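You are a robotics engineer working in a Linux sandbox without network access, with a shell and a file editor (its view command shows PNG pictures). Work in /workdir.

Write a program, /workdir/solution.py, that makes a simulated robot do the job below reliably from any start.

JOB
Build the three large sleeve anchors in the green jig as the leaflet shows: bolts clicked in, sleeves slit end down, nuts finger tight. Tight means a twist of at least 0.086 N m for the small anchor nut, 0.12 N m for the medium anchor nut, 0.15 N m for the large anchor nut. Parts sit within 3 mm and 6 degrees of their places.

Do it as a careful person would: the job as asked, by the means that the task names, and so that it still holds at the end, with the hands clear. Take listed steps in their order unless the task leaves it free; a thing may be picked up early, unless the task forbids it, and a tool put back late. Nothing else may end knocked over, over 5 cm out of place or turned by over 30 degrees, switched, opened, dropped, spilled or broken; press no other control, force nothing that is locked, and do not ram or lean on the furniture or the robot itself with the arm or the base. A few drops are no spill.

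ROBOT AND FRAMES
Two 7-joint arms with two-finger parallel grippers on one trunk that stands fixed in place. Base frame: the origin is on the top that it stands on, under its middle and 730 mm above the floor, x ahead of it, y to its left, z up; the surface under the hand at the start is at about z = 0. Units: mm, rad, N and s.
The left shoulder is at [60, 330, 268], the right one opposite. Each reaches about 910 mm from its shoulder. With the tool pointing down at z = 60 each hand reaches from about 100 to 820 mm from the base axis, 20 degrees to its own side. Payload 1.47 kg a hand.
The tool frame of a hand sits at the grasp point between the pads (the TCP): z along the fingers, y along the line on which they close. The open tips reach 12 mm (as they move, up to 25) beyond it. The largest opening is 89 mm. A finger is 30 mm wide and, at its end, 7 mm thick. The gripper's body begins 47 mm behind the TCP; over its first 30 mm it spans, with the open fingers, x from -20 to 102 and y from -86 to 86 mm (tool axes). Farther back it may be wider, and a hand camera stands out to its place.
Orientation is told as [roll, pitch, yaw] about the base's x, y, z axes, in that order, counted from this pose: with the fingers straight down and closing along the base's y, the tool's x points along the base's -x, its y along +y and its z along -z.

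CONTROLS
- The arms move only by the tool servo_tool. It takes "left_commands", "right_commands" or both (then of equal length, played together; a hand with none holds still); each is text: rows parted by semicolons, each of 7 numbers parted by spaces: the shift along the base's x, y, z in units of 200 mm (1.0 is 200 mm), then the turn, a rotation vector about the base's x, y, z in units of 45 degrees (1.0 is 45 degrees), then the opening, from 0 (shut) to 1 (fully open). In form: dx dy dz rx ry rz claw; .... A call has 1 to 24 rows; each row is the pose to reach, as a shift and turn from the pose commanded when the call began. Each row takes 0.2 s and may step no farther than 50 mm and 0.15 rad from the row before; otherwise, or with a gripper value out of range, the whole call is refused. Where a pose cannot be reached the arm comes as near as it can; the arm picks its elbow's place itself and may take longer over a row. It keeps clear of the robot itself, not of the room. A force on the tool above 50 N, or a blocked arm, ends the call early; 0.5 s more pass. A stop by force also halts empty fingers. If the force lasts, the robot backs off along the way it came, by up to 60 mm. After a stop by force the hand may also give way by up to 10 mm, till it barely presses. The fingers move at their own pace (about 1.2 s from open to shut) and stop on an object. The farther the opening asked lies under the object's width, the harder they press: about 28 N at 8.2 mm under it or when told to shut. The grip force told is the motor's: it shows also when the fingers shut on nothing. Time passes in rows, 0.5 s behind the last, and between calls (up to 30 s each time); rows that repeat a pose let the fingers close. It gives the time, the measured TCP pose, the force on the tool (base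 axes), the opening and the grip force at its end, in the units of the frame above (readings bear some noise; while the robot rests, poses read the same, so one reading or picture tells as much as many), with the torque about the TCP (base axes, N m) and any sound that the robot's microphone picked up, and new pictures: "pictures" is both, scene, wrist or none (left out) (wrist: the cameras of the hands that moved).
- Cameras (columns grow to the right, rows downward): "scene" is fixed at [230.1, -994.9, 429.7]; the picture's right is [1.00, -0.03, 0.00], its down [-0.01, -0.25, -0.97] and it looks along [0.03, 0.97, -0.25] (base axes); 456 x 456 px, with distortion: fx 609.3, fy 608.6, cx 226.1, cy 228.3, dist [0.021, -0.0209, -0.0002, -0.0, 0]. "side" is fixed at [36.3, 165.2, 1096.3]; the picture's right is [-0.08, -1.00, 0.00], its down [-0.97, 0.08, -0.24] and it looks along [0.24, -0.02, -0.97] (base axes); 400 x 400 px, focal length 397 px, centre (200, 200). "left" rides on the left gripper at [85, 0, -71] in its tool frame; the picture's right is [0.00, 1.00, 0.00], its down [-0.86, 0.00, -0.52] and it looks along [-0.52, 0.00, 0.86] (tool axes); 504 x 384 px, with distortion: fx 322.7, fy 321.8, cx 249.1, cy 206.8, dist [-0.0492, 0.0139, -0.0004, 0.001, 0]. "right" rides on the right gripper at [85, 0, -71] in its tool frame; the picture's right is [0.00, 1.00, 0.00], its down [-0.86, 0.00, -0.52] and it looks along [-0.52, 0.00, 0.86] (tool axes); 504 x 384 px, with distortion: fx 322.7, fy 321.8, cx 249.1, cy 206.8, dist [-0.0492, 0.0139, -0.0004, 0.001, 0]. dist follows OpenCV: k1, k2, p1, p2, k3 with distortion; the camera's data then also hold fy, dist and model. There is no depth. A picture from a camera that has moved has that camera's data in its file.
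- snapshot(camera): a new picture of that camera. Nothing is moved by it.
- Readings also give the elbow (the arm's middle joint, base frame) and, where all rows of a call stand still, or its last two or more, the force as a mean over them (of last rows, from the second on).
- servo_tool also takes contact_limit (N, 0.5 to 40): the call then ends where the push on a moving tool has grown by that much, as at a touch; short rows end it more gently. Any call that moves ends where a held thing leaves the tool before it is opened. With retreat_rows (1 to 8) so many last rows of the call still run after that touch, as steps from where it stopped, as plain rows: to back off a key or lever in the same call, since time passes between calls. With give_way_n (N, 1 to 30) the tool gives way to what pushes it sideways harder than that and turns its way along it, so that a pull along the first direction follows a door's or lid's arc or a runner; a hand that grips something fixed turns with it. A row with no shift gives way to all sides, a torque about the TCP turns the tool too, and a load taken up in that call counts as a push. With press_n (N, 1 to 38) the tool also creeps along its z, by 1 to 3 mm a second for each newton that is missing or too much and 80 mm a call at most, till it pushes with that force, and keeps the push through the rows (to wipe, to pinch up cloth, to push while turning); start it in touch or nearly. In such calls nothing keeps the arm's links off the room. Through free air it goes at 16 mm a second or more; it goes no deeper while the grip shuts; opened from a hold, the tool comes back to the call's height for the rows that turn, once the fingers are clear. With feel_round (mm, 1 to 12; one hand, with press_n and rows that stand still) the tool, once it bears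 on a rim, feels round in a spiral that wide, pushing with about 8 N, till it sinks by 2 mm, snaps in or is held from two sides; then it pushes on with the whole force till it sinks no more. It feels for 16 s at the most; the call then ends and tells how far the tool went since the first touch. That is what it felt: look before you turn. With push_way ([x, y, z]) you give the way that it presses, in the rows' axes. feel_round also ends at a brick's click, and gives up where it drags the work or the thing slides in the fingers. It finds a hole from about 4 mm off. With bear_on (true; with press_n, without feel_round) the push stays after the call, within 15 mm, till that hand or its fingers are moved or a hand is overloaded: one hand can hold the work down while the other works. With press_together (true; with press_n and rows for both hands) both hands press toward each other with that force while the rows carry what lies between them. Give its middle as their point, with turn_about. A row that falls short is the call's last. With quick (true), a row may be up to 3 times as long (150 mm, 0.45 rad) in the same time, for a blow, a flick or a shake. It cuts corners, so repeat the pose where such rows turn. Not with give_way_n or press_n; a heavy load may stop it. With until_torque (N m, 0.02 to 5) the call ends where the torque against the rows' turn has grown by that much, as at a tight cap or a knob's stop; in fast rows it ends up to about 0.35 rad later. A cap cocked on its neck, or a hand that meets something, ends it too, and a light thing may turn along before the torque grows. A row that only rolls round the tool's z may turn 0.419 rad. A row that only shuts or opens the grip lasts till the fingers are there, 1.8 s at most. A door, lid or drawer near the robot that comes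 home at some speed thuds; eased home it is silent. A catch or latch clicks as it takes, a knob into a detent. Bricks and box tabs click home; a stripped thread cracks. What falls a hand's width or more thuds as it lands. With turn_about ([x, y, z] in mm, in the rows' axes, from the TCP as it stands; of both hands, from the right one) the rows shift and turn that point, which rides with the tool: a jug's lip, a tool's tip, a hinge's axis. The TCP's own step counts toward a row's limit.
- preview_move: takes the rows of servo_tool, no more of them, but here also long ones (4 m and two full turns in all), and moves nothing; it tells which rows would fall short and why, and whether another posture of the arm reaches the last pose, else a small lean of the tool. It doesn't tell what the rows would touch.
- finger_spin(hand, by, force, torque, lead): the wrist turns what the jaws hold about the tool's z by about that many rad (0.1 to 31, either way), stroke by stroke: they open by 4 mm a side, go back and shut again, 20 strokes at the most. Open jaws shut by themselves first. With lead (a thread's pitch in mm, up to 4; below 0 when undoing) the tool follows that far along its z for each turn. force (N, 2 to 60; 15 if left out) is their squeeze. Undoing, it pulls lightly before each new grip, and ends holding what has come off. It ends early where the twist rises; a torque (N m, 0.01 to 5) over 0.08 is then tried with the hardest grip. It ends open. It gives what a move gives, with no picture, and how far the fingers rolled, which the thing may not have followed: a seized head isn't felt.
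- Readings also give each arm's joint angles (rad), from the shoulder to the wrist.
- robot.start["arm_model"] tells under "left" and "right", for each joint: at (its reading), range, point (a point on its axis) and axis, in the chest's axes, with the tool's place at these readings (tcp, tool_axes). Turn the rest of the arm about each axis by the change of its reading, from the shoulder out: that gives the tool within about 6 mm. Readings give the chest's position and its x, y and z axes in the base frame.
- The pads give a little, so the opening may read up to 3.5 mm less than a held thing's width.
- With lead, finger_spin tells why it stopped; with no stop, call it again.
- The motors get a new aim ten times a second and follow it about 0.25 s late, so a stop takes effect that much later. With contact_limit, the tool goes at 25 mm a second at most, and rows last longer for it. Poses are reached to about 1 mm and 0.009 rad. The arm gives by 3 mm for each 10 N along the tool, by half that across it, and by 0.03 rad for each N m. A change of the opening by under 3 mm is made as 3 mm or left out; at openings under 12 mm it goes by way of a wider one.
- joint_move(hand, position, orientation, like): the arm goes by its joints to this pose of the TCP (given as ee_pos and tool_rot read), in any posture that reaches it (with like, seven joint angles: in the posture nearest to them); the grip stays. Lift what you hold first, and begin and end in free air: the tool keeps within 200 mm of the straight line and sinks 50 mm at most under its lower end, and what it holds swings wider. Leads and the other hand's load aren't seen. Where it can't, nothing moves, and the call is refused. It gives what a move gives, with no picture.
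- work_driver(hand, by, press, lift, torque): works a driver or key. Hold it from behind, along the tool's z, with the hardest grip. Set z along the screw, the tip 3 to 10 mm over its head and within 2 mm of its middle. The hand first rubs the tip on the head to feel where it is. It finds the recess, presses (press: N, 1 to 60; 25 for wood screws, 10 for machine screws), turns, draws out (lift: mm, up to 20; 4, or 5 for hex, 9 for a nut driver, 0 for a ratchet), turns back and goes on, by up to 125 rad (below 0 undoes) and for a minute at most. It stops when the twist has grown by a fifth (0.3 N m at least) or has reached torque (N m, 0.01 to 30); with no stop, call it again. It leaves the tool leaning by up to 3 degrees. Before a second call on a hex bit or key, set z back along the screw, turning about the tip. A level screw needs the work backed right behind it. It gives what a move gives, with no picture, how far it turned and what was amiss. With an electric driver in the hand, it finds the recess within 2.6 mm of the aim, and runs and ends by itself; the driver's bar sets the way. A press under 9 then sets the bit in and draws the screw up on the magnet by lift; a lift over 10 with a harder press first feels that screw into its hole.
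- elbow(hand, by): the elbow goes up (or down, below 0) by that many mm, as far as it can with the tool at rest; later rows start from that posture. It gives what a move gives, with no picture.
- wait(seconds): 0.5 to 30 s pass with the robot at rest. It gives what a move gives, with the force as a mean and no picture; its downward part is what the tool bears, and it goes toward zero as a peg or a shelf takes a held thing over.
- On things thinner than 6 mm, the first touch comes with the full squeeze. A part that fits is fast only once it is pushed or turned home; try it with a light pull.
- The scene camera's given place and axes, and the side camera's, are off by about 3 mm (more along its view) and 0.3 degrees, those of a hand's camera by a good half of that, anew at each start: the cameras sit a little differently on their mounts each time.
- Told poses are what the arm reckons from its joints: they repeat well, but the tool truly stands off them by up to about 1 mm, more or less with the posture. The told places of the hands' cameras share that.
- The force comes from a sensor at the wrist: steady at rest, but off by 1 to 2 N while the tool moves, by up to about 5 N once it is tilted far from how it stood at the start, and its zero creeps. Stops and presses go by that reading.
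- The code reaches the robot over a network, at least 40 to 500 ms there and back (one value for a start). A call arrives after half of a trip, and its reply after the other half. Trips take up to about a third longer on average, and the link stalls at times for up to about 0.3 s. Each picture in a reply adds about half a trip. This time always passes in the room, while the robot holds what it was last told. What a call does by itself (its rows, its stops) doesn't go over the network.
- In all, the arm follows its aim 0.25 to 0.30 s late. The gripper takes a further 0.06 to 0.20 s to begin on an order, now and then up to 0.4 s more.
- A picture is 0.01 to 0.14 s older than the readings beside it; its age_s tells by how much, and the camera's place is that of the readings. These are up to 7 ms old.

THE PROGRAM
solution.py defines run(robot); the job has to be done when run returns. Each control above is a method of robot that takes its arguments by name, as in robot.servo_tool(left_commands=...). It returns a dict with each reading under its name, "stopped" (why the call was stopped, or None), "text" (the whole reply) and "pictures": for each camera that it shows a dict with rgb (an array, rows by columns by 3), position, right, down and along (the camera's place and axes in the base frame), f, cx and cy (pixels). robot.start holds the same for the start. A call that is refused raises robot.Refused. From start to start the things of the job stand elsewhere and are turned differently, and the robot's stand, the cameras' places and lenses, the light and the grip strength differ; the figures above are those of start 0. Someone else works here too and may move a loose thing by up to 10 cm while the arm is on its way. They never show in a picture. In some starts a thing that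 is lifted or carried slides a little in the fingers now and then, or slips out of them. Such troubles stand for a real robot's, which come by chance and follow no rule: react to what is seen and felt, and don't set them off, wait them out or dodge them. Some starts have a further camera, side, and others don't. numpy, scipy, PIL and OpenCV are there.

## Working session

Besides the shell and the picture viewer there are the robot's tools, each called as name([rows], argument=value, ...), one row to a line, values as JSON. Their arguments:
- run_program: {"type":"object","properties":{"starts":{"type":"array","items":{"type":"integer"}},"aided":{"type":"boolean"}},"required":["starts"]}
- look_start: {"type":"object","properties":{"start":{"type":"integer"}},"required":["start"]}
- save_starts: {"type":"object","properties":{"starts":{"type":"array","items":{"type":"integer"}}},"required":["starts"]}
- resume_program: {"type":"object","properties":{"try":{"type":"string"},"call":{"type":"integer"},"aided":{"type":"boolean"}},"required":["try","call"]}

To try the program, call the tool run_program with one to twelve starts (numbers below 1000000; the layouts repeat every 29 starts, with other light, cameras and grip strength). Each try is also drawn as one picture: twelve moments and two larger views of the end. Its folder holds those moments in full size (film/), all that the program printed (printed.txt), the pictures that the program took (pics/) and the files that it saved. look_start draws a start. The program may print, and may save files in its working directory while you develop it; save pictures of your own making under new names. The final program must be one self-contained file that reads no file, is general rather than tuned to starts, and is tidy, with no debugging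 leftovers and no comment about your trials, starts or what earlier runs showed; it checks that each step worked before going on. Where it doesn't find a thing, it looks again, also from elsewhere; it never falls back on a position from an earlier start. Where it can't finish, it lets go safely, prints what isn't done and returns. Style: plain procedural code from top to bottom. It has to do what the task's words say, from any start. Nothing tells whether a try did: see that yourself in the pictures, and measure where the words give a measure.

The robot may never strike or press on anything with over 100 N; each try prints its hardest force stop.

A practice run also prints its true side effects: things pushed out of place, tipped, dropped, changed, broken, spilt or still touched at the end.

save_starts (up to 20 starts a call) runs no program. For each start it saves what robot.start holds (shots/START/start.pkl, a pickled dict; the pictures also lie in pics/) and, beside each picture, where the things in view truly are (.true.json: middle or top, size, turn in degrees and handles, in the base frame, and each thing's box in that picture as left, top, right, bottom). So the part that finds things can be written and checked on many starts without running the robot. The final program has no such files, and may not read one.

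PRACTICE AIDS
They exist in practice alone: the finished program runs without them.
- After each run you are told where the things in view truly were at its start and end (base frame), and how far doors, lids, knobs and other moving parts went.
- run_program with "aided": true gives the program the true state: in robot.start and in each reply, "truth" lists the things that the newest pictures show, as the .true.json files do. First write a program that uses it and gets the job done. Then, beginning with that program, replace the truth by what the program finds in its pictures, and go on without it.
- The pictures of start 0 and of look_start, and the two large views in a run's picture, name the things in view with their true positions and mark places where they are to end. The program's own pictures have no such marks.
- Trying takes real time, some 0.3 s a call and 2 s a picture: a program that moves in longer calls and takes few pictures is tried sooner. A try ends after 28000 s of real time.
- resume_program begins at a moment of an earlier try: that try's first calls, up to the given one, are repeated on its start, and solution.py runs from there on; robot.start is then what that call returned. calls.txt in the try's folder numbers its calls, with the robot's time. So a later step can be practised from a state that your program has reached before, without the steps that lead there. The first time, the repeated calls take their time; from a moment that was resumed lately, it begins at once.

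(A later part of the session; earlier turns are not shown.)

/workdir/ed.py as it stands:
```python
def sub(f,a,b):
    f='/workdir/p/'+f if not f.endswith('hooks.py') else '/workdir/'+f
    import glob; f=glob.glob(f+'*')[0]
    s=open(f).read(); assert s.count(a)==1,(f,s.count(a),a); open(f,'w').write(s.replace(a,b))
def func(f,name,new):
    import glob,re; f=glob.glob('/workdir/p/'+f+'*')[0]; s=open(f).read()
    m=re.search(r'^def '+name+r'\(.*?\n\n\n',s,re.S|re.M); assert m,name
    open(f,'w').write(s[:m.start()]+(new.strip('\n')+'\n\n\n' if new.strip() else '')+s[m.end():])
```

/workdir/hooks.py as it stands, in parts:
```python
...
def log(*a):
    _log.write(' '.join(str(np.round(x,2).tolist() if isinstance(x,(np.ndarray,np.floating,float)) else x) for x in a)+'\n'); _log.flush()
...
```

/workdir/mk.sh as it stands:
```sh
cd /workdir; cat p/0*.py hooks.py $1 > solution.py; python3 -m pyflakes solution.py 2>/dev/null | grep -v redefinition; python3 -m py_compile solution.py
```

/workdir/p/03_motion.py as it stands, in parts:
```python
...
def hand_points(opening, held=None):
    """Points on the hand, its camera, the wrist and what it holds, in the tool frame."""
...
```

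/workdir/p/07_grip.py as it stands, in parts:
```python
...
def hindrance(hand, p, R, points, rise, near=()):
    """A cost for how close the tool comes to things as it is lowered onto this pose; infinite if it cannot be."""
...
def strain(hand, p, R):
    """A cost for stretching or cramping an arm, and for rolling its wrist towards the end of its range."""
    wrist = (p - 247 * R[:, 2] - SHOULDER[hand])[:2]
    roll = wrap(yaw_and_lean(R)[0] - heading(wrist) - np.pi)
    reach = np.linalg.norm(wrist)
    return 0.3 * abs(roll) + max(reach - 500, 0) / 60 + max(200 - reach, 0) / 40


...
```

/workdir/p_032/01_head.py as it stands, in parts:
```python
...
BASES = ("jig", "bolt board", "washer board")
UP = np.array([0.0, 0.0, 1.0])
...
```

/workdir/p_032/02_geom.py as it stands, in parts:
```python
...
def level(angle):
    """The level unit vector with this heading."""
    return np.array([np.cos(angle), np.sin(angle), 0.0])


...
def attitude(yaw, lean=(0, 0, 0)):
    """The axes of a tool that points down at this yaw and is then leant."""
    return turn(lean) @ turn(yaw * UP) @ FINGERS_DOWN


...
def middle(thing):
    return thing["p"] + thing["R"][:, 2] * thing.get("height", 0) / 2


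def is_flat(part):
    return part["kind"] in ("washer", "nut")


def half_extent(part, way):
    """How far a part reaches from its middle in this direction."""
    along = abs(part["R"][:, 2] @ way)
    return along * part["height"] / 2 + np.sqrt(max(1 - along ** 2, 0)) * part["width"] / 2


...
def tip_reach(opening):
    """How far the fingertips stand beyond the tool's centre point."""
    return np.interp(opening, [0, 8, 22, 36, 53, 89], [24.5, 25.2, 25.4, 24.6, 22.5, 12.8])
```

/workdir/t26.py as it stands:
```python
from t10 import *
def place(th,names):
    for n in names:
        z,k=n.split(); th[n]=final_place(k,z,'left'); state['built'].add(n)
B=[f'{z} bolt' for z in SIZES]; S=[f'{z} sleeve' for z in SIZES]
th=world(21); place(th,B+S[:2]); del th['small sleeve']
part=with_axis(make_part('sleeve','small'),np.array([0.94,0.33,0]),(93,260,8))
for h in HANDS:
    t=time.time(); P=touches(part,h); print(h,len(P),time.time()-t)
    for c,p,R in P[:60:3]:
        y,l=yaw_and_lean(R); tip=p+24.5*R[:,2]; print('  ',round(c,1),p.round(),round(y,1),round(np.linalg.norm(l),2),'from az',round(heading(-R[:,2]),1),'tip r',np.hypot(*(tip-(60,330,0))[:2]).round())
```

run_program(starts=[21])

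```text
start 21: the program ran to its end; ended at 210 s after 258 calls; force stops 0; side effects: none; picture: runs/039_start21/film.png
truly, at the start (base frame, mm): small slit sleeve middle [162.0, 200.0, 29.0], turned -100.0 degrees; small anchor washer middle [231.0, -358.0, 19.0], turned -89.0 degrees; medium slit sleeve middle [519.0, 310.0, 35.0], turned 176.0 degrees; medium anchor washer middle [227.0, -226.0, 19.0], turned -89.0 degrees; large slit sleeve middle [242.0, 191.0, 50.0], turned 167.0 degrees; large anchor washer middle [229.0, -292.0, 19.0], turned -89.0 degrees; small cone bolt middle [345.0, 195.0, 54.0], turned -90.0 degrees; small anchor nut middle [170.0, -85.0, 5.0], turned 137.0 degrees; medium cone bolt middle [345.0, 305.0, 62.0], turned -90.0 degrees; medium anchor nut middle [478.0, -329.0, 6.0], turned 163.0 degrees; large cone bolt middle [345.0, 250.0, 69.0], turned -90.0 degrees; large anchor nut middle [380.0, 14.0, 8.0], turned -141.0 degrees; bolt and sleeve board middle [310.0, 250.0, 15.0], turned -90.0 degrees; sleeve anchor leaflet middle [537.0, -74.0, 133.0], turned -95.0 degrees; nut and washer board middle [194.0, -292.0, 11.0], turned -89.0 degrees
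truly, at the end (base frame, mm): small slit sleeve middle [162.0, 200.0, 29.0], turned -100.0 degrees; small anchor washer middle [231.0, -358.0, 19.0], turned -89.0 degrees; medium slit sleeve middle [519.0, 310.0, 35.0], turned 176.0 degrees; medium anchor washer middle [227.0, -226.0, 19.0], turned -89.0 degrees; large slit sleeve middle [242.0, 191.0, 50.0], turned 167.0 degrees; large anchor washer middle [229.0, -292.0, 19.0], turned -89.0 degrees; small cone bolt middle [345.0, 195.0, 54.0], turned -90.0 degrees; small anchor nut middle [170.0, -85.0, 5.0], turned 137.0 degrees; medium cone bolt middle [345.0, 305.0, 62.0], turned -90.0 degrees; medium anchor nut middle [478.0, -329.0, 6.0], turned 163.0 degrees; large cone bolt middle [345.0, 250.0, 69.0], turned -90.0 degrees; large anchor nut middle [380.0, 14.0, 8.0], turned -141.0 degrees; bolt and sleeve board middle [310.0, 250.0, 15.0], turned -90.0 degrees
```

```bash
cd /workdir && grep "^R \|Trace\|Error" runs/039_start21/log.txt | cut -c1-200
```

```text
R right 0 left foot -1.1 roll 0  180  140  112   91   73   73   67
R right 0 left foot -1.1 roll 3.1  125   85   79   76   73   73   70
R right 0 left foot -1.1 roll 1.6  125  106   94   82   67   61  <52
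R right 0 left foot 0 roll 0  180  180  125  100   82   --   --
R right 0 left foot 0 roll 3.1  109   91   85   85   82   --   --
R right 0 left foot 0 roll 1.6  125  112  100   88   76   73   --
R right 0 mast 0.5 roll 0  100   76   58   55   55   55   58
R right 0 mast 0.5 roll 3.1   64   58   58   55   55   55   58
R right 0 mast 0.5 roll 1.6   73   61   55  <52  <52  <52  <52
R right 68 left foot -1.1 roll 0  180  140  125   94   76   70   67
R right 68 left foot -1.1 roll 3.1  125   85   76   73   73   70   70
R right 68 left foot 0 roll 0  180  180  125  103   85   73   --
R right 68 left foot 0 roll 3.1  109   94   76   76   73   73   --
R right 68 mast 0.5 roll 0  109   82   61  <52  <52  <52  <52
R right 68 mast 0.5 roll 3.1   55  <52  <52  <52  <52  <52  <52
R right 89 left foot -1.1 roll 0  180  140  125   97   79   64   58
R right 89 left foot -1.1 roll 3.1  125   88   70   67   67   64   64
R right 89 left foot 0 roll 0  180  180  125  106   88   70   --
R right 89 left foot 0 roll 3.1  112   94   79   67   64   64   --
R right 89 mast 0.5 roll 0  112   85   64  <52  <52  <52  <52
R right 89 mast 0.5 roll 3.1   58  <52  <52  <52  <52  <52  <52
R left 0 left foot -1.1 roll 3.1  140   91   76   73   73   70   70
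R left 0 left foot -1.1 roll 1.6  140  103   91   79   67   61  <52
R left 0 left foot 0 roll 3.1  140   94   88   85   82   82   82
R left 0 left foot 0 roll 1.6  140  125  103   91   79   73   64
R left 68 left foot -1.1 roll 3.1  140   91   76   73   70   70   70
R left 68 left foot 0 roll 3.1  140   97   79   76   73   70   70
R left 89 left foot -1.1 roll 3.1  140   94   70   67   67   64   64
R left 89 left foot 0 roll 3.1  140  100   79   67   64   64   61
```

```bash
cd /workdir && python3 - <<'E'
from ed import *
func('07','touches','''
def touches(part, hand):
    """Poses (cost, place, axes) in which the shut fingertips bear on top of a part, the cheapest first."""
    fingers, near, choices = hand_points(0), (*BASES, "stand", "shoulder"), []
    tips = fingers[fingers[:, 2] > tip_reach(0) - 1]
    for yaw, side, lean in product(np.arange(12) * np.pi / 6, np.arange(4) * np.pi / 2, (0.05, 0.3, 0.55, 0.7, 0.85, 0.95)):
        R = attitude(yaw, lean * level(yaw + side))
        lowest = tips[tips @ R[2] < (tips @ R[2]).min() + 0.1].mean(0)
        for place in (0,) if is_flat(part) else (0, -0.42, 0.42):
            p = middle(part) + place * part["height"] * part["R"][:, 2] - R @ lowest
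            p[2] += min(half_extent(part, UP), part["width"] / 2)
            choices.append((strain(hand, p, R) + 3 * lean + 5 * abs(place) + hindrance(hand, p, R, fingers, 20, near), p, R))
    return sorted((choice for choice in choices if choice[0] < np.inf), key=lambda choice: choice[0])
''')
E
python3 t26.py | tail -28; cp ex_res.py ex.py; sed -i 's/^    state\[.surveys.\]=1/    state["surveys"]=1; globals()["ATTEMPTS"]=9/' ex.py mkres.py; sh mk.sh ex.py
```

```text
   2.6 [ 98. 251.  40.] -2.6 0.7 from az -1.0 tip r 72.0
   2.7 [ 88. 251.  40.] -0.5 0.7 from az -2.1 tip r 74.0
   2.9 [ 86. 248.  38.] 2.6 0.85 from az -2.1 tip r 75.0
   3.0 [100. 248.  38.] 0.5 0.85 from az -1.0 tip r 72.0
   3.1 [105. 253.  38.] -2.1 0.85 from az -0.5 tip r 73.0
   3.2 [109. 260.  36.] 1.6 0.95 from az -0.0 tip r 76.0
   3.3 [101. 247.  36.] 0.5 0.95 from az -1.0 tip r 73.0
   3.4 [107. 252.  36.] -2.1 0.95 from az -0.5 tip r 74.0
   3.8 [116. 268.  45.] 2.1 0.55 from az -1.0 tip r 71.0
   4.2 [122. 265.  41.] 1.0 0.55 from az -0.5 tip r 77.0
   4.2 [ 70. 248.  44.] 1.6 0.7 from az -1.6 tip r 67.0
   4.2 [ 70. 246.  41.] 0.0 0.55 from az -1.6 tip r 72.0
   4.3 [122. 265.  41.] -2.1 0.55 from az -0.5 tip r 77.0
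   4.3 [120. 268.  44.] 3.1 0.7 from az -0.0 tip r 76.0
   4.6 [ 61. 247.  40.] 2.1 0.7 from az -2.6 tip r 77.0
   4.6 [116. 258.  40.] 3.1 0.7 from az -1.6 tip r 79.0
right 33 2.7785658836364746
   2.8 [100. 248.  38.] -2.6 0.85 from az -1.0 tip r 72.0
   3.1 [101. 247.  36.] -2.6 0.95 from az -1.0 tip r 73.0
   3.3 [ 93. 244.  36.] 0.0 0.95 from az -1.6 tip r 73.0
   4.9 [123. 256.  38.] -2.6 0.85 from az -1.0 tip r 79.0
   5.1 [116. 255.  38.] 3.1 0.85 from az -1.6 tip r 80.0
   5.1 [ 70. 239.  38.] 0.0 0.85 from az -1.6 tip r 74.0
   5.2 [ 78. 238.  36.] -2.6 0.95 from az -1.0 tip r 75.0
   5.4 [ 70. 236.  36.] 3.1 0.95 from az -1.6 tip r 74.0
   5.5 [128. 261.  38.] -2.1 0.85 from az -0.5 tip r 79.0
   6.2 [126. 263.  42.] -0.5 0.95 from az -0.5 tip r 75.0
   8.0 [130. 268.  38.] 1.6 0.85 from az -0.0 tip r 80.0
```

resume_program(try="032_start137", call=338)

```text
start 137: the program ran to its end; ended at 1146 s after 779 calls; force stops 0; side effects: none; picture: runs/040_start137/film.png
truly, at the start (base frame, mm): small slit sleeve middle [162.0, 200.0, 29.0], turned -100.0 degrees; small anchor washer middle [231.0, -358.0, 19.0], turned -89.0 degrees; medium slit sleeve middle [519.0, 310.0, 35.0], turned 176.0 degrees; medium anchor washer middle [227.0, -226.0, 19.0], turned -89.0 degrees; large slit sleeve middle [242.0, 191.0, 50.0], turned 167.0 degrees; large anchor washer middle [229.0, -292.0, 19.0], turned -89.0 degrees; small cone bolt middle [345.0, 195.0, 54.0], turned -90.0 degrees; small anchor nut middle [170.0, -85.0, 5.0], turned 137.0 degrees; medium cone bolt middle [345.0, 305.0, 62.0], turned -90.0 degrees; medium anchor nut middle [478.0, -329.0, 6.0], turned 163.0 degrees; large cone bolt middle [345.0, 250.0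, 69.0], turned -90.0 degrees; large anchor nut middle [380.0, 14.0, 8.0], turned -141.0 degrees; sleeve anchor leaflet middle [537.0, -74.0, 133.0], turned -95.0 degrees; bolt and sleeve board middle [310.0, 250.0, 15.0], turned -90.0 degrees; nut and washer board middle [194.0, -292.0, 11.0], turned -89.0 degrees
truly, at the end (base frame, mm): small slit sleeve middle [93.0, 260.0, 8.0], turned 109.0 degrees; small anchor washer middle [231.0, -358.0, 19.0], turned -89.0 degrees; medium slit sleeve middle [290.0, -30.0, 67.0], turned 116.0 degrees; medium anchor washer middle [227.0, -226.0, 19.0], turned -89.0 degrees; large slit sleeve middle [290.0, -115.0, 73.0], turned 31.0 degrees; large anchor washer middle [229.0, -292.0, 19.0], turned -89.0 degrees; small cone bolt middle [290.0, 55.0, 59.0], turned -104.0 degrees; small anchor nut middle [170.0, -85.0, 5.0], turned 137.0 degrees; medium cone bolt middle [290.0, -30.0, 67.0], turned -136.0 degrees; medium anchor nut middle [478.0, -329.0, 6.0], turned 163.0 degrees; large cone bolt middle [290.0, -115.0, 74.0], turned -139.0 degrees; large anchor nut middle [380.0, 14.0, 8.0], turned -141.0 degrees
the small sleeve could not be put in its place
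```

```bash
cd /workdir && cat > pv.sh <<'E'
grep -v "^  #\|^  pic\|^stock" runs/$1/log.txt | sed -E "s/ [a-z ]*:? ?row 1 \(row 1: (the arm would meet)?//; s/no clear posture reaches the last pose from here/NOCLEAR/; s/the robot's body/body/; s/, /,/g; s/; it does with.*/ TURN/" | cut -c1-${2:-150}
E
sh pv.sh 040_start137 | awk '/^preview/{if(!/NOCLEAR/ && n++<25)print; next}{if(m++<45)print}'
```

```text
== small sleeve
== small sleeve
NO GRIP [66.02,251.13,7.25] [0.94,0.33,0.0]
preview [77.13,241.02,37.06] -2.62 [0.74,0.42,-0.0] every row is in reach
preview [70.4,239.22,37.06] 3.14 [0.85,-0.0,0.0] every row is in reach
preview [70.4,239.22,37.06] 0.0 [0.85,-0.0,0.0] every row is in reach
preview [124.14,255.36,35.61] -2.62 [0.82,0.47,-0.0] every row is in reach
preview [78.18,239.19,35.6] -2.62 [0.82,0.47,-0.0] every row is in reach
preview [70.4,237.11,35.6] 3.14 [0.95,-0.0,0.0] every row is in reach
preview [70.4,237.11,35.6] 0.0 [0.95,-0.0,0.0] every row is in reach
preview [124.14,255.36,35.61] -2.62 [0.82,0.47,-0.0] every row is in reach
preview [92.32,223.54,35.61] -2.62 [0.82,0.47,-0.0] every row is in reach
drag right [124.14,255.36,35.61] [-63.64,-63.64,0.0] -2.62 [0.82,0.47,-0.0]
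  REFUSED joint_move [124.1435203760182,255.35743990598084,55.61227821669468] it found no way there; nothing moved
  REFUSED joint_move [124.1435203760182,255.35743990598084,55.61227821669468] it found no way there; nothing moved
  REFUSED joint_move [124.1435203760182,255.35743990598084,55.61227821669468] it found no way there; nothing moved
  REFUSED joint_move [124.1435203760182,255.35743990598084,55.61227821669468] it found no way there; nothing moved
glide [151.2,240.5,96.0] [124.14,255.36,55.61]
back out [126.0,253.4,59.1]
  REFUSED joint_move [124.1435203760182,255.35743990598084,55.61227821669468] it found no way there; nothing moved
  TRAVEL FAILED right [124.14,255.36,55.61] -2.62 [0.82,0.47,-0.0]
preview [77.13,241.02,37.06] -2.62 [0.74,0.42,-0.0] every row is in reach
preview [122.13,241.02,37.06] -2.62 [0.74,0.42,-0.0] every row is in reach
drag right [77.13,241.02,37.06] [90.0,0.0,0.0] -2.62 [0.74,0.42,-0.0]
  REFUSED joint_move [77.12852665015686,241.01968643581952,57.05530695126396] it found no way there; nothing moved
  REFUSED joint_move [77.12852665015686,241.01968643581952,57.05530695126396] it found no way there; nothing moved
  REFUSED joint_move [77.12852665015686,241.01968643581952,57.05530695126396] it found no way there; nothing moved
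  REFUSED joint_move [87.28085931174132,238.06447067368686,62.717165714120455] it found no way there; nothing moved
glide [97.6,234.7,68.6] [77.13,241.02,57.06]
back out [88.6,236.9,63.5]
  REFUSED joint_move [77.12852665015686,241.01968643581952,57.05530695126396] it found no way there; nothing moved
  TRAVEL FAILED right [77.13,241.02,57.06] -2.62 [0.74,0.42,-0.0]
preview [77.13,241.02,37.06] -2.62 [0.74,0.42,-0.0] every row is in reach
preview [120.6,252.67,37.06] -2.62 [0.74,0.42,-0.0] every row is in reach
drag right [77.13,241.02,37.06] [86.93,23.29,0.0] -2.62 [0.74,0.42,-0.0]
  REFUSED joint_move [77.12852665015686,241.01968643581952,57.05530695126396] it found no way there; nothing moved
  REFUSED joint_move [77.12852665015686,241.01968643581952,57.05530695126396] it found no way there; nothing moved
  REFUSED joint_move [77.12852665015686,241.01968643581952,57.05530695126396] it found no way there; nothing moved
  REFUSED joint_move [77.12852665015686,241.01968643581952,57.05530695126396] it found no way there; nothing moved
glide [82.5,234.8,63.5] [77.13,241.02,57.06]
back out [81.1,236.1,62.9]
  REFUSED joint_move [77.12852665015686,241.01968643581952,57.05530695126396] it found no way there; nothing moved
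  TRAVEL FAILED right [77.13,241.02,57.06] -2.62 [0.74,0.42,-0.0]
preview [77.13,241.02,37.06] -2.62 [0.74,0.42,-0.0] every row is in reach
preview [78.18,239.19,35.6] -2.62 [0.82,0.47,-0.0] every row is in reach
preview [70.4,237.11,35.6] 3.14 [0.95,-0.0,0.0] every row is in reach
preview [70.4,237.11,35.6] 0.0 [0.95,-0.0,0.0] body; short by 3.0 mm and 0.087 rad; another posture of the arm reaches the last pose)
preview [77.13,241.02,37.06] -2.62 [0.74,0.42,-0.0] every row is in reach
preview [78.18,239.19,35.6] -2.62 [0.82,0.47,-0.0] every row is in reach
preview [70.4,237.11,35.6] 3.14 [0.95,-0.0,0.0] every row is in reach
preview [70.4,237.11,35.6] 0.0 [0.95,-0.0,0.0] body; short by 3.0 mm and 0.087 rad; another posture of the arm reaches the last pose)
preview [77.13,241.02,37.06] -2.62 [0.74,0.42,-0.0] every row is in reach
preview [33.66,229.37,37.06] -2.62 [0.74,0.42,-0.0] every row is in reach
drag right [77.13,241.02,37.06] [-86.93,-23.29,0.0] -2.62 [0.74,0.42,-0.0]
  REFUSED joint_move [77.12852665015686,241.01968643581952,57.05530695126396] it found no way there; nothing moved
  REFUSED joint_move [77.12852665015686,241.01968643581952,57.05530695126396] it found no way there; nothing moved
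  REFUSED joint_move [77.12852665015686,241.01968643581952,57.05530695126396] it found no way there; nothing moved
  REFUSED joint_move [77.12852665015686,241.01968643581952,57.05530695126396] it found no way there; nothing moved
glide [82.2,234.8,63.4] [77.13,241.02,57.06]
back out [80.8,236.0,63.6]
  REFUSED joint_move [77.12852665015686,241.01968643581952,57.05530695126396] it found no way there; nothing moved
  TRAVEL FAILED right [77.13,241.02,57.06] -2.62 [0.74,0.42,-0.0]
== small sleeve
== small sleeve
NO GRIP [66.53,250.85,7.69] [0.94,0.35,-0.0]
preview [70.89,242.41,39.24] 3.14 [0.7,-0.0,0.0] every row is in reach
preview [70.89,242.41,39.24] 0.0 [0.7,-0.0,0.0] every row is in reach
drag left [75.91,243.76,39.24] [-63.64,-63.64,0.0] -2.62 [0.61,0.35,-0.0]
  REFUSED joint_move [75.90858436405847,243.75680693142925,59.24001403028174] it found no way there; nothing moved
  REFUSED joint_move [75.90858436405847,243.75680693142925,59.24001403028174] it found no way there; nothing moved
```

```bash
cd /workdir && ls && wc -l p/*.py && cat p/07_grip.py
```

```text
__pycache__
a.txt
b.txt
cl.sh
dev.py
drop.py
e1.py
ed.py
ev.py
ev.sh
ex.py
ex_res.py
final_a.py
hooks.py
kin.py
lg.sh
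lib0.py
lib1.py
mk.sh
mkfinal.sh
mkres.py
mm.py
mont.py
p
p_017
p_023
p_030
p_032
pics
pv.sh
reach.py
runs
seq.py
shots
slits.py
solution.py
src
start0
t1.py
t10.py
t10b.py
t11.py
t12.py
t13.py
t14.py
t15.py
t16.py
t17.py
t18.py
t19.py
t2.py
t20.py
t21.py
t22.py
t23.py
t24.py
t25.py
t26.py
t3.py
t4.py
t5.py
t6.py
t7.py
t8.py
t9.py
tools.py
truth_all.txt
v
   56 p/01_head.py
  199 p/02_geom.py
  256 p/03_motion.py
  139 p/04_vision.py
  216 p/05_search.py
   56 p/06_survey.py
  430 p/07_grip.py
  248 p/08_build.py
 1600 total
# ---------------------------------------------------------------- choosing poses

def hindrance(hand, p, R, points, rise, near=()):
    """A cost for how close the tool comes to things as it is lowered onto this pose; infinite if it cannot be."""
    body = p + points @ R.T
    if body[:, 2].min() < 0.7 or any(usable_posture(hand, p + z * UP, R) is None for z in (0, rise)):
        return np.inf
    sweep = np.vstack([body[body[:, 2] < 160] + z * UP for z in np.linspace(0, rise, 4)] + [body[::3], body[::3] + rise * UP])
    cost = 0.0
    for thing in surroundings(hand):
        least, ample = (0.7, 0) if thing["name"] in near else (8, 35) if thing["name"] in FIXTURES else (3, 14)
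        gap = distance_to(thing, sweep).min()
        if gap < least:
            return np.inf
        cost += 0.3 * max(ample - gap, 0)
    return cost


def best_pose(choices, points, rise, near=()):
    """Of choices (cost, hand, place, axes), the one that is cheapest with its hindrance; None if none will do."""
    best, least = None, np.inf
    for cost, hand, p, R in sorted(choices, key=lambda choice: choice[0]):
        if cost >= least:
            break
        cost += hindrance(hand, p, R, points, rise, near)
        if cost < least:
            best, least = (hand, p, R), cost
    return best


def strain(hand, p, R):
    """A cost for stretching or cramping an arm, and for rolling its wrist towards the end of its range."""
    wrist = (p - 247 * R[:, 2] - SHOULDER[hand])[:2]
    roll = wrap(yaw_and_lean(R)[0] - heading(wrist) - np.pi)
    reach = np.linalg.norm(wrist)
    return 0.3 * abs(roll) + max(reach - 500, 0) / 60 + max(200 - reach, 0) / 40


def pitch_of(held):
    """The angle between the fingers and the axis of a part that they hold."""
    return angle_between(held["R"][:, 2], -UP)


def final_place(kind, size, hand):
    """A part as it is to sit in the jig, as this arm reckons it."""
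    foot = SEAT_FLOOR + sum([CONE_HEIGHT, HEIGHT["sleeve"][size], HEIGHT["washer"][size]][:KINDS.index(kind)])
    return dict(make_part(kind, size, seat_place(state["jig"][hand], size) + foot * UP), hidden_below=SEAT_TOP - foot)


def entry_of(goal):
    """How far above its place a part first meets the seat or the bolt."""
    return (SEAT_TOP if goal["kind"] == "bolt" else SEAT_FLOOR + HEIGHT["bolt"][goal["size"]]) - goal["p"][2]


def neighbours(size):
    """The names of the things that the fingers must come close to at one seat."""
    return ["jig"] + [f"{size} {kind}" for kind in KINDS if f"{size} {kind}" in state["built"]]


def placings(hand, held, goal):
    """The poses of the tool that bring a held part to its goal, turned any way round the upright."""
    choices = []
    for yaw in np.radians(range(0, 360, 15)):
        R = turn(yaw * UP) @ goal["R"] @ held["R"].T
        p = middle(goal) - R @ middle(held)
        choices.append((strain(hand, p, R), hand, p, R))
    return choices


def fitting_pose(hand, held):
    """The pose of the tool that builds in a part held in this way; None if it has to be taken anew first."""
    if pitch_of(held) > 0.55 or held["kind"] == "nut" and (pitch_of(held) > 0.06 or abs(middle(held)[0]) > 1.2):
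        return None
    goal = final_place(held["kind"], held["size"], hand)
    points = hand_points(held["width"] + SPARE)
    return best_pose(placings(hand, held, goal), points, entry_of(goal) + 30, neighbours(held["size"]))


def grips(part, hand):
    """The ways in which a hand might take a part, as choices for best_pose."""
    axis, height = part["R"][:, 2], part["height"]
    bites = {"washer": (7, 4, 0.7), "nut": (height / 2 - 2, 0.7, -0.7)}.get(part["kind"], (16, 10, 7, 4, 1.5))
    if is_flat(part):
        places = [0]
    else:
        places = [np.sign(axis[2]) * (height / 2 - 16)] if abs(axis[2]) > 0.7 else [0, -18, 18]
    stretch = np.linalg.norm((seat_place(state["things"]["jig"], part["size"]) - SHOULDER[hand])[:2])
    choices, fits = [], {}
    for spin, pitch in product(range(0, 360, 15), PITCHES):
        closing = part["R"] @ level(np.radians(spin))
        askew = abs((spin + 30) % 60 - 30) if part["kind"] == "nut" else 0
        along = turn(closing * pitch) @ -axis
        lean = angle_between(along, -UP)
        if lean > 0.9 or askew > 20:
            continue
        R = np.column_stack([np.cross(closing, along), closing, along])
        poses = [(1.5 * rank + abs(offset) / 3 + abs(place - places[0]) / 2,
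                  middle(part) + place * axis - R @ (offset, 0, tip_reach(part["width"]) - bite))
                 for (rank, bite), offset, place in product(enumerate(bites), (0, -6, 6, -10, 10), places)]
        if pitch not in fits:
            fits[pitch] = stretch < MOST_STRETCH and fitting_pose(hand, in_frame(part, poses[0][1], R)) is not None
        set_downs = 4 if abs(pitch) > 0.8 else int(not fits[pitch])
        cost = 8 * set_downs + 5 * min(abs(pitch), 1) + 3 * lean + askew / 3 + max(stretch - 450, 0) / 60
        cost += strain(hand, middle(part), R) + 0.7 * (hand != state["active"])
        cost += 6 ** sum(other == hand and np.linalg.norm(turn_vector(R @ axes.T)) < 0.6 for other, axes in state["failed"])
        cost += 2 * sum(other == hand and abs(angle - abs(pitch)) < 0.1 for other, angle in state["tried"][1:])
        choices += [(cost + extra, hand, p, R) for extra, p in poses]
    return choices


def choose_grip(part, hands):
    points = np.vstack([hand_points(part["width"] + SPARE), hand_points(part["width"] + 4)[:150]])
    choices = [choice for hand in hands for choice in grips(part, hand)]
    return best_pose(choices, points, 70, (part["name"], *BASES, *neighbours(part["size"])))


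def is_handy(part):
    """Is there a grip that gets this part on towards its place?"""
    grip = choose_grip(part, HANDS)
    if grip is None:
        return False
    held = in_frame(part, *grip[1:])
    return fitting_pose(grip[0], held) is not None if part["R"][2, 2] > 0.9 else pitch_of(held) < 0.8


def crowding(spots):
    """A cost for how hemmed in these places are by things or by an arm's foot, and the room round each."""
    room = np.min([distance_to(thing, spots) for thing in surroundings("left")], axis=0)
    cramp = np.min([np.linalg.norm((spots - SHOULDER[hand])[:, :2], axis=1) for hand in HANDS], axis=0)
    return 8 * np.maximum(75 - room, 0) + 5 * np.maximum(240 - cramp, 0), room


def free_spots(size):
    """Places on the bare bench that the hands reach well, the nearest to a seat first."""
    seat = seat_place(state["things"]["jig"], size) * (1, 1, 0)
    spots = np.array([[x, seat[1] + y, 5.0] for x in range(150, 460, 20) for y in range(-400, 401, 20)])
    costs, room = crowding(spots)
    return [spots[i] * (1, 1, 0) for i in np.argsort(costs + np.linalg.norm(spots - seat, axis=1)) if room[i] > 45][:120:3]


# ---------------------------------------------------------------- looking closely

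def side_look(hand, centre, top, other_side):
    """A close view of a point from another side than this heading, in a list; none if there is no room."""
    choices = []
    for angle in other_side + np.radians(range(45, 316, 30)):
        for back in (0, 50, 100):
            p = centre * (1, 1, 0) + back * level(angle) + (top + 60 + back / 2) * UP
            choices.append((back / 25 + 2 * np.cos(angle - other_side), hand, p, attitude(angle - np.pi)))
    pose = best_pose(choices, hand_points(opening_of(hand), state["held"]), 0)
    return [look(hand)] if pose and travel(*pose) else []


def slit_lead(sleeve, views):
    """Above 0 if dark lines run along the foot of a sleeve, below 0 if along its top."""
    leads = []
    for view in views:
        facing = heading((view["eye"] - sleeve["p"]) @ sleeve["R"])
        ring = np.array([level(facing + angle) for angle in np.linspace(-1.2, 1.2, 49)]) * sleeve["width"] / 2
        grey = np.log(view["rgb"].mean(2, dtype=np.float32) + 20)
        ends = []
        for heights in (np.linspace(0.05, 0.35, 15), np.linspace(0.65, 0.95, 15)):
            points = sleeve["p"] + (ring + heights[:, None, None] * sleeve["height"] * UP) @ sleeve["R"].T
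            strip = pick(grey, project(view, points))
            ends.append(np.median(np.minimum(strip[:, :-8], strip[:, 8:]) - strip[:, 4:-4], axis=0).max())
        leads.append(ends[0] - ends[1])
    return np.mean(leads)


def turned_over(part):
    return moved_by(part, np.append(np.zeros(3), part["R"][:, 0] * np.pi))


def right_way_up(part, views):
    """A washer or nut has no wrong way up; a sleeve's foot is its slit end."""
    wrong = slit_lead(part, views) < 0 if part["kind"] == "sleeve" else is_flat(part) and part["R"][2, 2] < 0
    note(*(("slit", part["name"], part["R"][2, 2], slit_lead(part, views)) if part["kind"] == "sleeve" else ("",)))
    return turned_over(part) if wrong else part


def refit(part, views):
    """The part as close views show it, or None if it is not there."""
    if abs(part["R"][2, 2]) > 0.998:
        part = dict(part, R=turn(swing_between(part["R"][:, 2], np.sign(part["R"][2, 2]) * UP)) @ part["R"])
        spins = np.radians([0, 20, 40] if part["kind"] == "nut" else [0])
        guesses = [best_shift(dict(part, R=turn(spin * UP) @ part["R"]), views, 6) for spin in spins]
        part = max((fit_upright(guess, views, 1.0) for guess in guesses), key=lambda guess: guess["score"])
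    else:
        part = fit_thoroughly(part, views)
    if min(part["score"], match(part, views[-1:], np.zeros((1, 6)))[0] + 0.1) < CLOSE[part["kind"]]:
        return None
    sunk = max(top_of(part) - 2 * middle(part)[2], 0)
    return right_way_up(dict(part, p=part["p"] + sunk * UP), views)


def holds(hand):
    return opening_of(hand) > 0.6 * state["held"]["width"]


def is_width_of(part, opening):
    corners = 1.155 if part["kind"] == "nut" else 1.0
    return part["width"] - 3 < opening < corners * part["width"] + 1.2


def check_hold(hand):
    """Tell whether the part is still between the fingers, and note how it lies there if it has slid."""
    held, (p, R) = state["held"], tool_pose(hand)
    if not holds(hand):
        return False
    views, part = [look(hand)], out_of_frame(held, p, R)
    span = max(held["width"], held["height"])
    lever = middle(part) - (p + R[:, 2] * min(middle(held)[2], 15))
    ways = np.array([[0, 0, -1, 0, 0, 0], np.append(np.cross(R[:, 1], lever), R[:, 1]) / span, [*R[:, 1], 0, 0, 0]])
    steps = np.mgrid[-2:20:0.5, -0.4 * span:0.4 * span:0.5, 0:1].reshape(3, -1).T
    scores = match(part, views, steps @ ways, masked=False)
    unmoved = scores[abs(steps).max(1) < 1.1].max()
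    note("hold", held["name"], steps[scores.argmax()][:2], unmoved, scores.max())
    if scores.max() > unmoved + 0.12:
        state["held"] = in_frame(moved_by(part, steps[scores.argmax()] @ ways), p, R)
    return True


# ---------------------------------------------------------------- taking and putting down

def lower(hand, z, limit, step=2.0):
    """Lower the tool to this height, or till it touches with this force; tell whether it got there."""
    return go_straight(hand, tool_pose(hand)[0] * (1, 1, 0) + z * UP, step=step, contact_limit=limit)


def lift(hand, by):
    return go_straight(hand, tool_pose(hand)[0] + by * UP, step=12.0)


def sink(hand, p, R, heights, limit=4.0):
    """Lower the tool to each of these heights over a pose, trimming its aim each time; tell whether nothing was touched."""
    return all(go_straight(hand, p + z * UP, R, step=np.clip((tool_pose(hand)[0][2] - p[2] - z) / 5, 1, 4), contact_limit=limit)
               for z in heights)


def let_go(hand, rise):
    """Open the fingers and take the hand up; tell where the part is left."""
    part = out_of_frame(state["held"], *tool_pose(hand))
    set_opening(hand, part["width"] + SPARE)
    state["held"] = None
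    lift(hand, rise)
    return part


def hover_over(part, p, R):
    """Where the tool waits, clear of a part, before it goes down to this pose."""
    lowest = (p + hand_points(part["width"] + SPARE) @ R.T)[:, 2].min()
    return p + (top_of(part) + 25 - lowest) * UP


def look_closely(hand, name, p, R):
    """Look at a part from the side and from above a grip. Tell whether it is there; if not, it counts as lost."""
    part = state["things"][name]
    set_opening(hand, part["width"] + SPARE)
    views = side_look(hand, middle(part), top_of(part), heading(R[:, 0]))
    if not travel(hand, hover_over(part, p, R), R):
        count_failure(hand, name, R)
        return False
    state["close views"] = views = views + [look(hand)]
    seen = refit(state["things"].pop(name), views)
    note("refit", name, part["p"], *((seen["p"], seen["R"][2, 2], seen["score"]) if seen else ["LOST"]))
    if seen:
        state["things"][name] = seen
    return seen is not None


def draw_off(hand):
    """Lift the held part; one that is on its bolt is undone and drawn over the end. Tell whether it came free."""
    held = out_of_frame(state["held"], *tool_pose(hand))
    rise = SEAT_FLOOR + HEIGHT["bolt"][held["size"]] + 25 - held["p"][2]
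    if np.linalg.norm((held["p"] - seat_place(state["jig"][hand], held["size"]))[:2]) > 4 or held["R"][2, 2] < 0.98:
        lift(hand, 60)
        return True
    goal = tool_pose(hand)[0] + rise * UP
    for _ in range(6 * (held["kind"] == "nut")):
        reply = act("finger_spin", hand=hand, by=-12.0, lead=-PITCH[held["size"]], force=40.0)
        note("undone", reply["stopped"])
        if "come off" in (reply["stopped"] or ""):
            break
    return go_straight(hand, goal, step=4.0, contact_limit=15.0) or not holds(hand)


def touches(part, hand):
    """Poses (cost, place, axes) in which the shut fingertips bear on top of a part, the cheapest first."""
    fingers, near, choices = hand_points(0), (*BASES, "stand", "shoulder"), []
    tips = fingers[fingers[:, 2] > tip_reach(0) - 1]
    for yaw, side, lean in product(np.arange(12) * np.pi / 6, np.arange(4) * np.pi / 2, (0.05, 0.3, 0.55, 0.7, 0.85, 0.95)):
        R = attitude(yaw, lean * level(yaw + side))
        lowest = tips[tips @ R[2] < (tips @ R[2]).min() + 0.1].mean(0)
        for place in (0,) if is_flat(part) else (0, -0.42, 0.42):
            p = middle(part) + place * part["height"] * part["R"][:, 2] - R @ lowest
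            p[2] += min(half_extent(part, UP), part["width"] / 2)
            choices.append((strain(hand, p, R) + 3 * lean + 5 * abs(place) + hindrance(hand, p, R, fingers, 20, near), p, R))
    return sorted((choice for choice in choices if choice[0] < np.inf), key=lambda choice: choice[0])


def drag_strokes(part, hand, poses):
    """Strokes (start, axes, shift) that would draw a part into the open. One that can roll is drawn lengthwise."""
    fingers, near, things = hand_points(0), (*BASES, "stand", "shoulder"), surroundings("left")
    edges = outline(part, middle(part) + 1e4 * UP)[0]
    least = np.minimum(gaps(edges, things), 0) - 1.5
    ways = [level(angle) for angle in np.arange(24) * np.pi / 12]
    shifts = np.array([length * way for length in (45, 90) for way in ways if is_flat(part) or abs(way @ part["R"][:, 2]) > 0.85])
    for shift in shifts[np.argsort(crowding(middle(part) + shifts)[0], kind="stable")]:
        if (gaps(np.vstack([edges + k * shift for k in np.linspace(0, 1, 10)]), things) > least).all():
            for back, (_, p, R) in product((0.2 * is_flat(part), 0), poses):
                p = p - back * part["width"] * level(heading(shift))
                if all(hindrance(hand, p + k * shift, R, fingers, 20, near) < np.inf for k in (0, 1, 0.5)):
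                    if is_allowed(hand, p, R) and is_allowed(hand, p + shift / 2, R):
                        yield p, R, shift
                        break


def give_up_grip(name):
    """Count a part as lost, so that it is looked for anew. One that lies loose is first drawn to a better place."""
    part = state["things"].pop(name)
    lies = (is_flat(part) or abs(part["R"][2, 2]) < 0.7) and middle(part)[2] - half_extent(part, UP) < PLATE_TOP + 3
    if not lies or part["score"] < SURE[part["kind"]]:
        return
    poses = {hand: touches(part, hand) for hand in HANDS}
    for hand in sorted(filter(poses.get, HANDS), key=lambda hand: poses[hand][0][0]):
        take_turn(hand)
        set_opening(hand, 0)
        allowed = list(islice((pose for pose in poses[hand][:80] if is_allowed(hand, *pose[1:])), 10))
        for p, R, shift in islice(drag_strokes(part, hand, allowed), 4):
            note("drag", hand, p, shift, *yaw_and_lean(R))
            if travel(hand, p + 20 * UP, R):
                sink(hand, p, R, (8, -8), 2.0)
                go_straight(hand, tool_pose(hand)[0] + shift, R, step=4.0, press_n=4.0, push_way=[0, 0, -1])
                lift(hand, 50)
                return


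def count_failure(hand, name, R):
    """Keep a grip that did not work in mind; after every third one, try something else."""
    state["failed"].append((hand, R))
    if len(state["failed"]) % 3 == 0:
        give_up_grip(name)


def pick_up(name):
    """Take a loose part and lift it. Tell the hand that took it, or None."""
    things = state["things"]
    grip = choose_grip(things[name], HANDS)
    if grip is None:
        note("NO GRIP", things[name]["p"], things[name]["R"][:, 2])
        state["failed"] = []
        give_up_grip(name)
        return None
    hand = grip[0]
    take_turn(hand)
    grip = look_closely(hand, name, *grip[1:]) and choose_grip(things[name], [hand])
    if not grip:
        return None
    (_, p, R), part = grip, things[name]
    note("grip", hand, p, *yaw_and_lean(R))
    above = hover_over(part, p, R)
    if np.linalg.norm(turn_vector(R @ tool_pose(hand)[1].T)) < 0.3 or travel(hand, above, R):
        go_straight(hand, above - 10 * UP, R, step=10.0)
        sink(hand, p, R, (15, 7, 0))
        if p[2] - tip_reach(part["width"]) > top_of(part) - 3:  # a flat washer: the tips have to touch what it lies on
            lower(hand, p[2] - 5, 2.0, 0.7)
        if tool_pose(hand)[0][2] < p[2] + 2.5 and is_width_of(part, set_opening(hand, 0)):
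            state["held"] = squared_up(in_frame(things.pop(name), *tool_pose(hand)), opening_of(hand))
            if draw_off(hand):
                return hand
            things[name], state["held"] = part, None
        note("MISSED", tool_pose(hand)[0] - p, opening_of(hand))
        set_opening(hand, part["width"] + SPARE)
        go_straight(hand, above, R)
    count_failure(hand, name, R)
    return None


def squared_up(held, opening):
    """How a part lies in the tool's frame once the fingers have centred it; a nut may stay caught by two corners."""
    axis = held["R"][:, 2] * (1, 0, 1)
    axis /= np.linalg.norm(axis)
    R = np.column_stack([(0, 1, 0), np.cross(axis, (0, 1, 0)), axis])
    if opening > held["width"] + 1:
        R = turn(swing_between(held["R"][:, 2], axis)) @ held["R"]
    return dict(held, R=R, p=middle(held) * (1, 0, 1) - axis * held["height"] / 2, hidden_below=-1.0)


def at_rest(part, standing, most=np.pi):
    """The part as it stands or lies on the bare bench, turned towards that by no more than this angle."""
    axis = part["R"][:, 2]
    swing = swing_between(axis, np.copysign(1, axis[2]) * UP if standing else level(heading(axis)))
    part = moved_by(part, np.append(np.zeros(3), swing * min(1, most / max(np.linalg.norm(swing), 1e-9))))
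    return dict(part, p=part["p"] + (half_extent(part, UP) - middle(part)[2]) * UP)


def parking_poses(hand):
    """Poses of the tool that put the held part on the bare bench: upright if the grip allows it, else lying."""
    held = state["held"]
    points = hand_points(held["width"] + SPARE)
    hanging = out_of_frame(held, -FINGERS_DOWN @ middle(held), FINGERS_DOWN)
    standing = is_flat(held) or angle_between(hanging["R"][:, 2], UP) < 0.95
    resting = at_rest(hanging, standing, 0.8 if is_flat(held) else np.pi)
    second_best = []
    for spot in free_spots(held["size"]):
        for _, _, p, R in sorted(placings(hand, held, dict(resting, p=resting["p"] + spot))[::2], key=lambda choice: choice[0]):
            raised = p + max(1 - (p + points @ R.T)[:, 2].min(), 0) * UP
            if hindrance(hand, raised, R, points, 60) < 1:
                if is_handy(at_rest(out_of_frame(held, p, R), standing)):
                    yield raised, R
                second_best.append((raised, R))
    yield from second_best


def set_down(hand):
    """Put the held part down where it can be taken again with a better grip."""
    name = state["held"]["name"]
    state["failed"] = []
    for p, R in parking_poses(hand):
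        if travel(hand, p + 30 * UP, R) or not holds(hand):
            note("set down", p, *yaw_and_lean(R))
            if check_hold(hand):
                if lower(hand, p[2] + 6, 3.0, 4.0):
                    lower(hand, p[2] - 8, 2.5, 0.7)
                part = let_go(hand, 70)
                state["things"][name] = at_rest(part, is_flat(part) or abs(part["R"][2, 2]) > 0.7)
            return
    raise RuntimeError(f"there is no place to put the {name} down")
```

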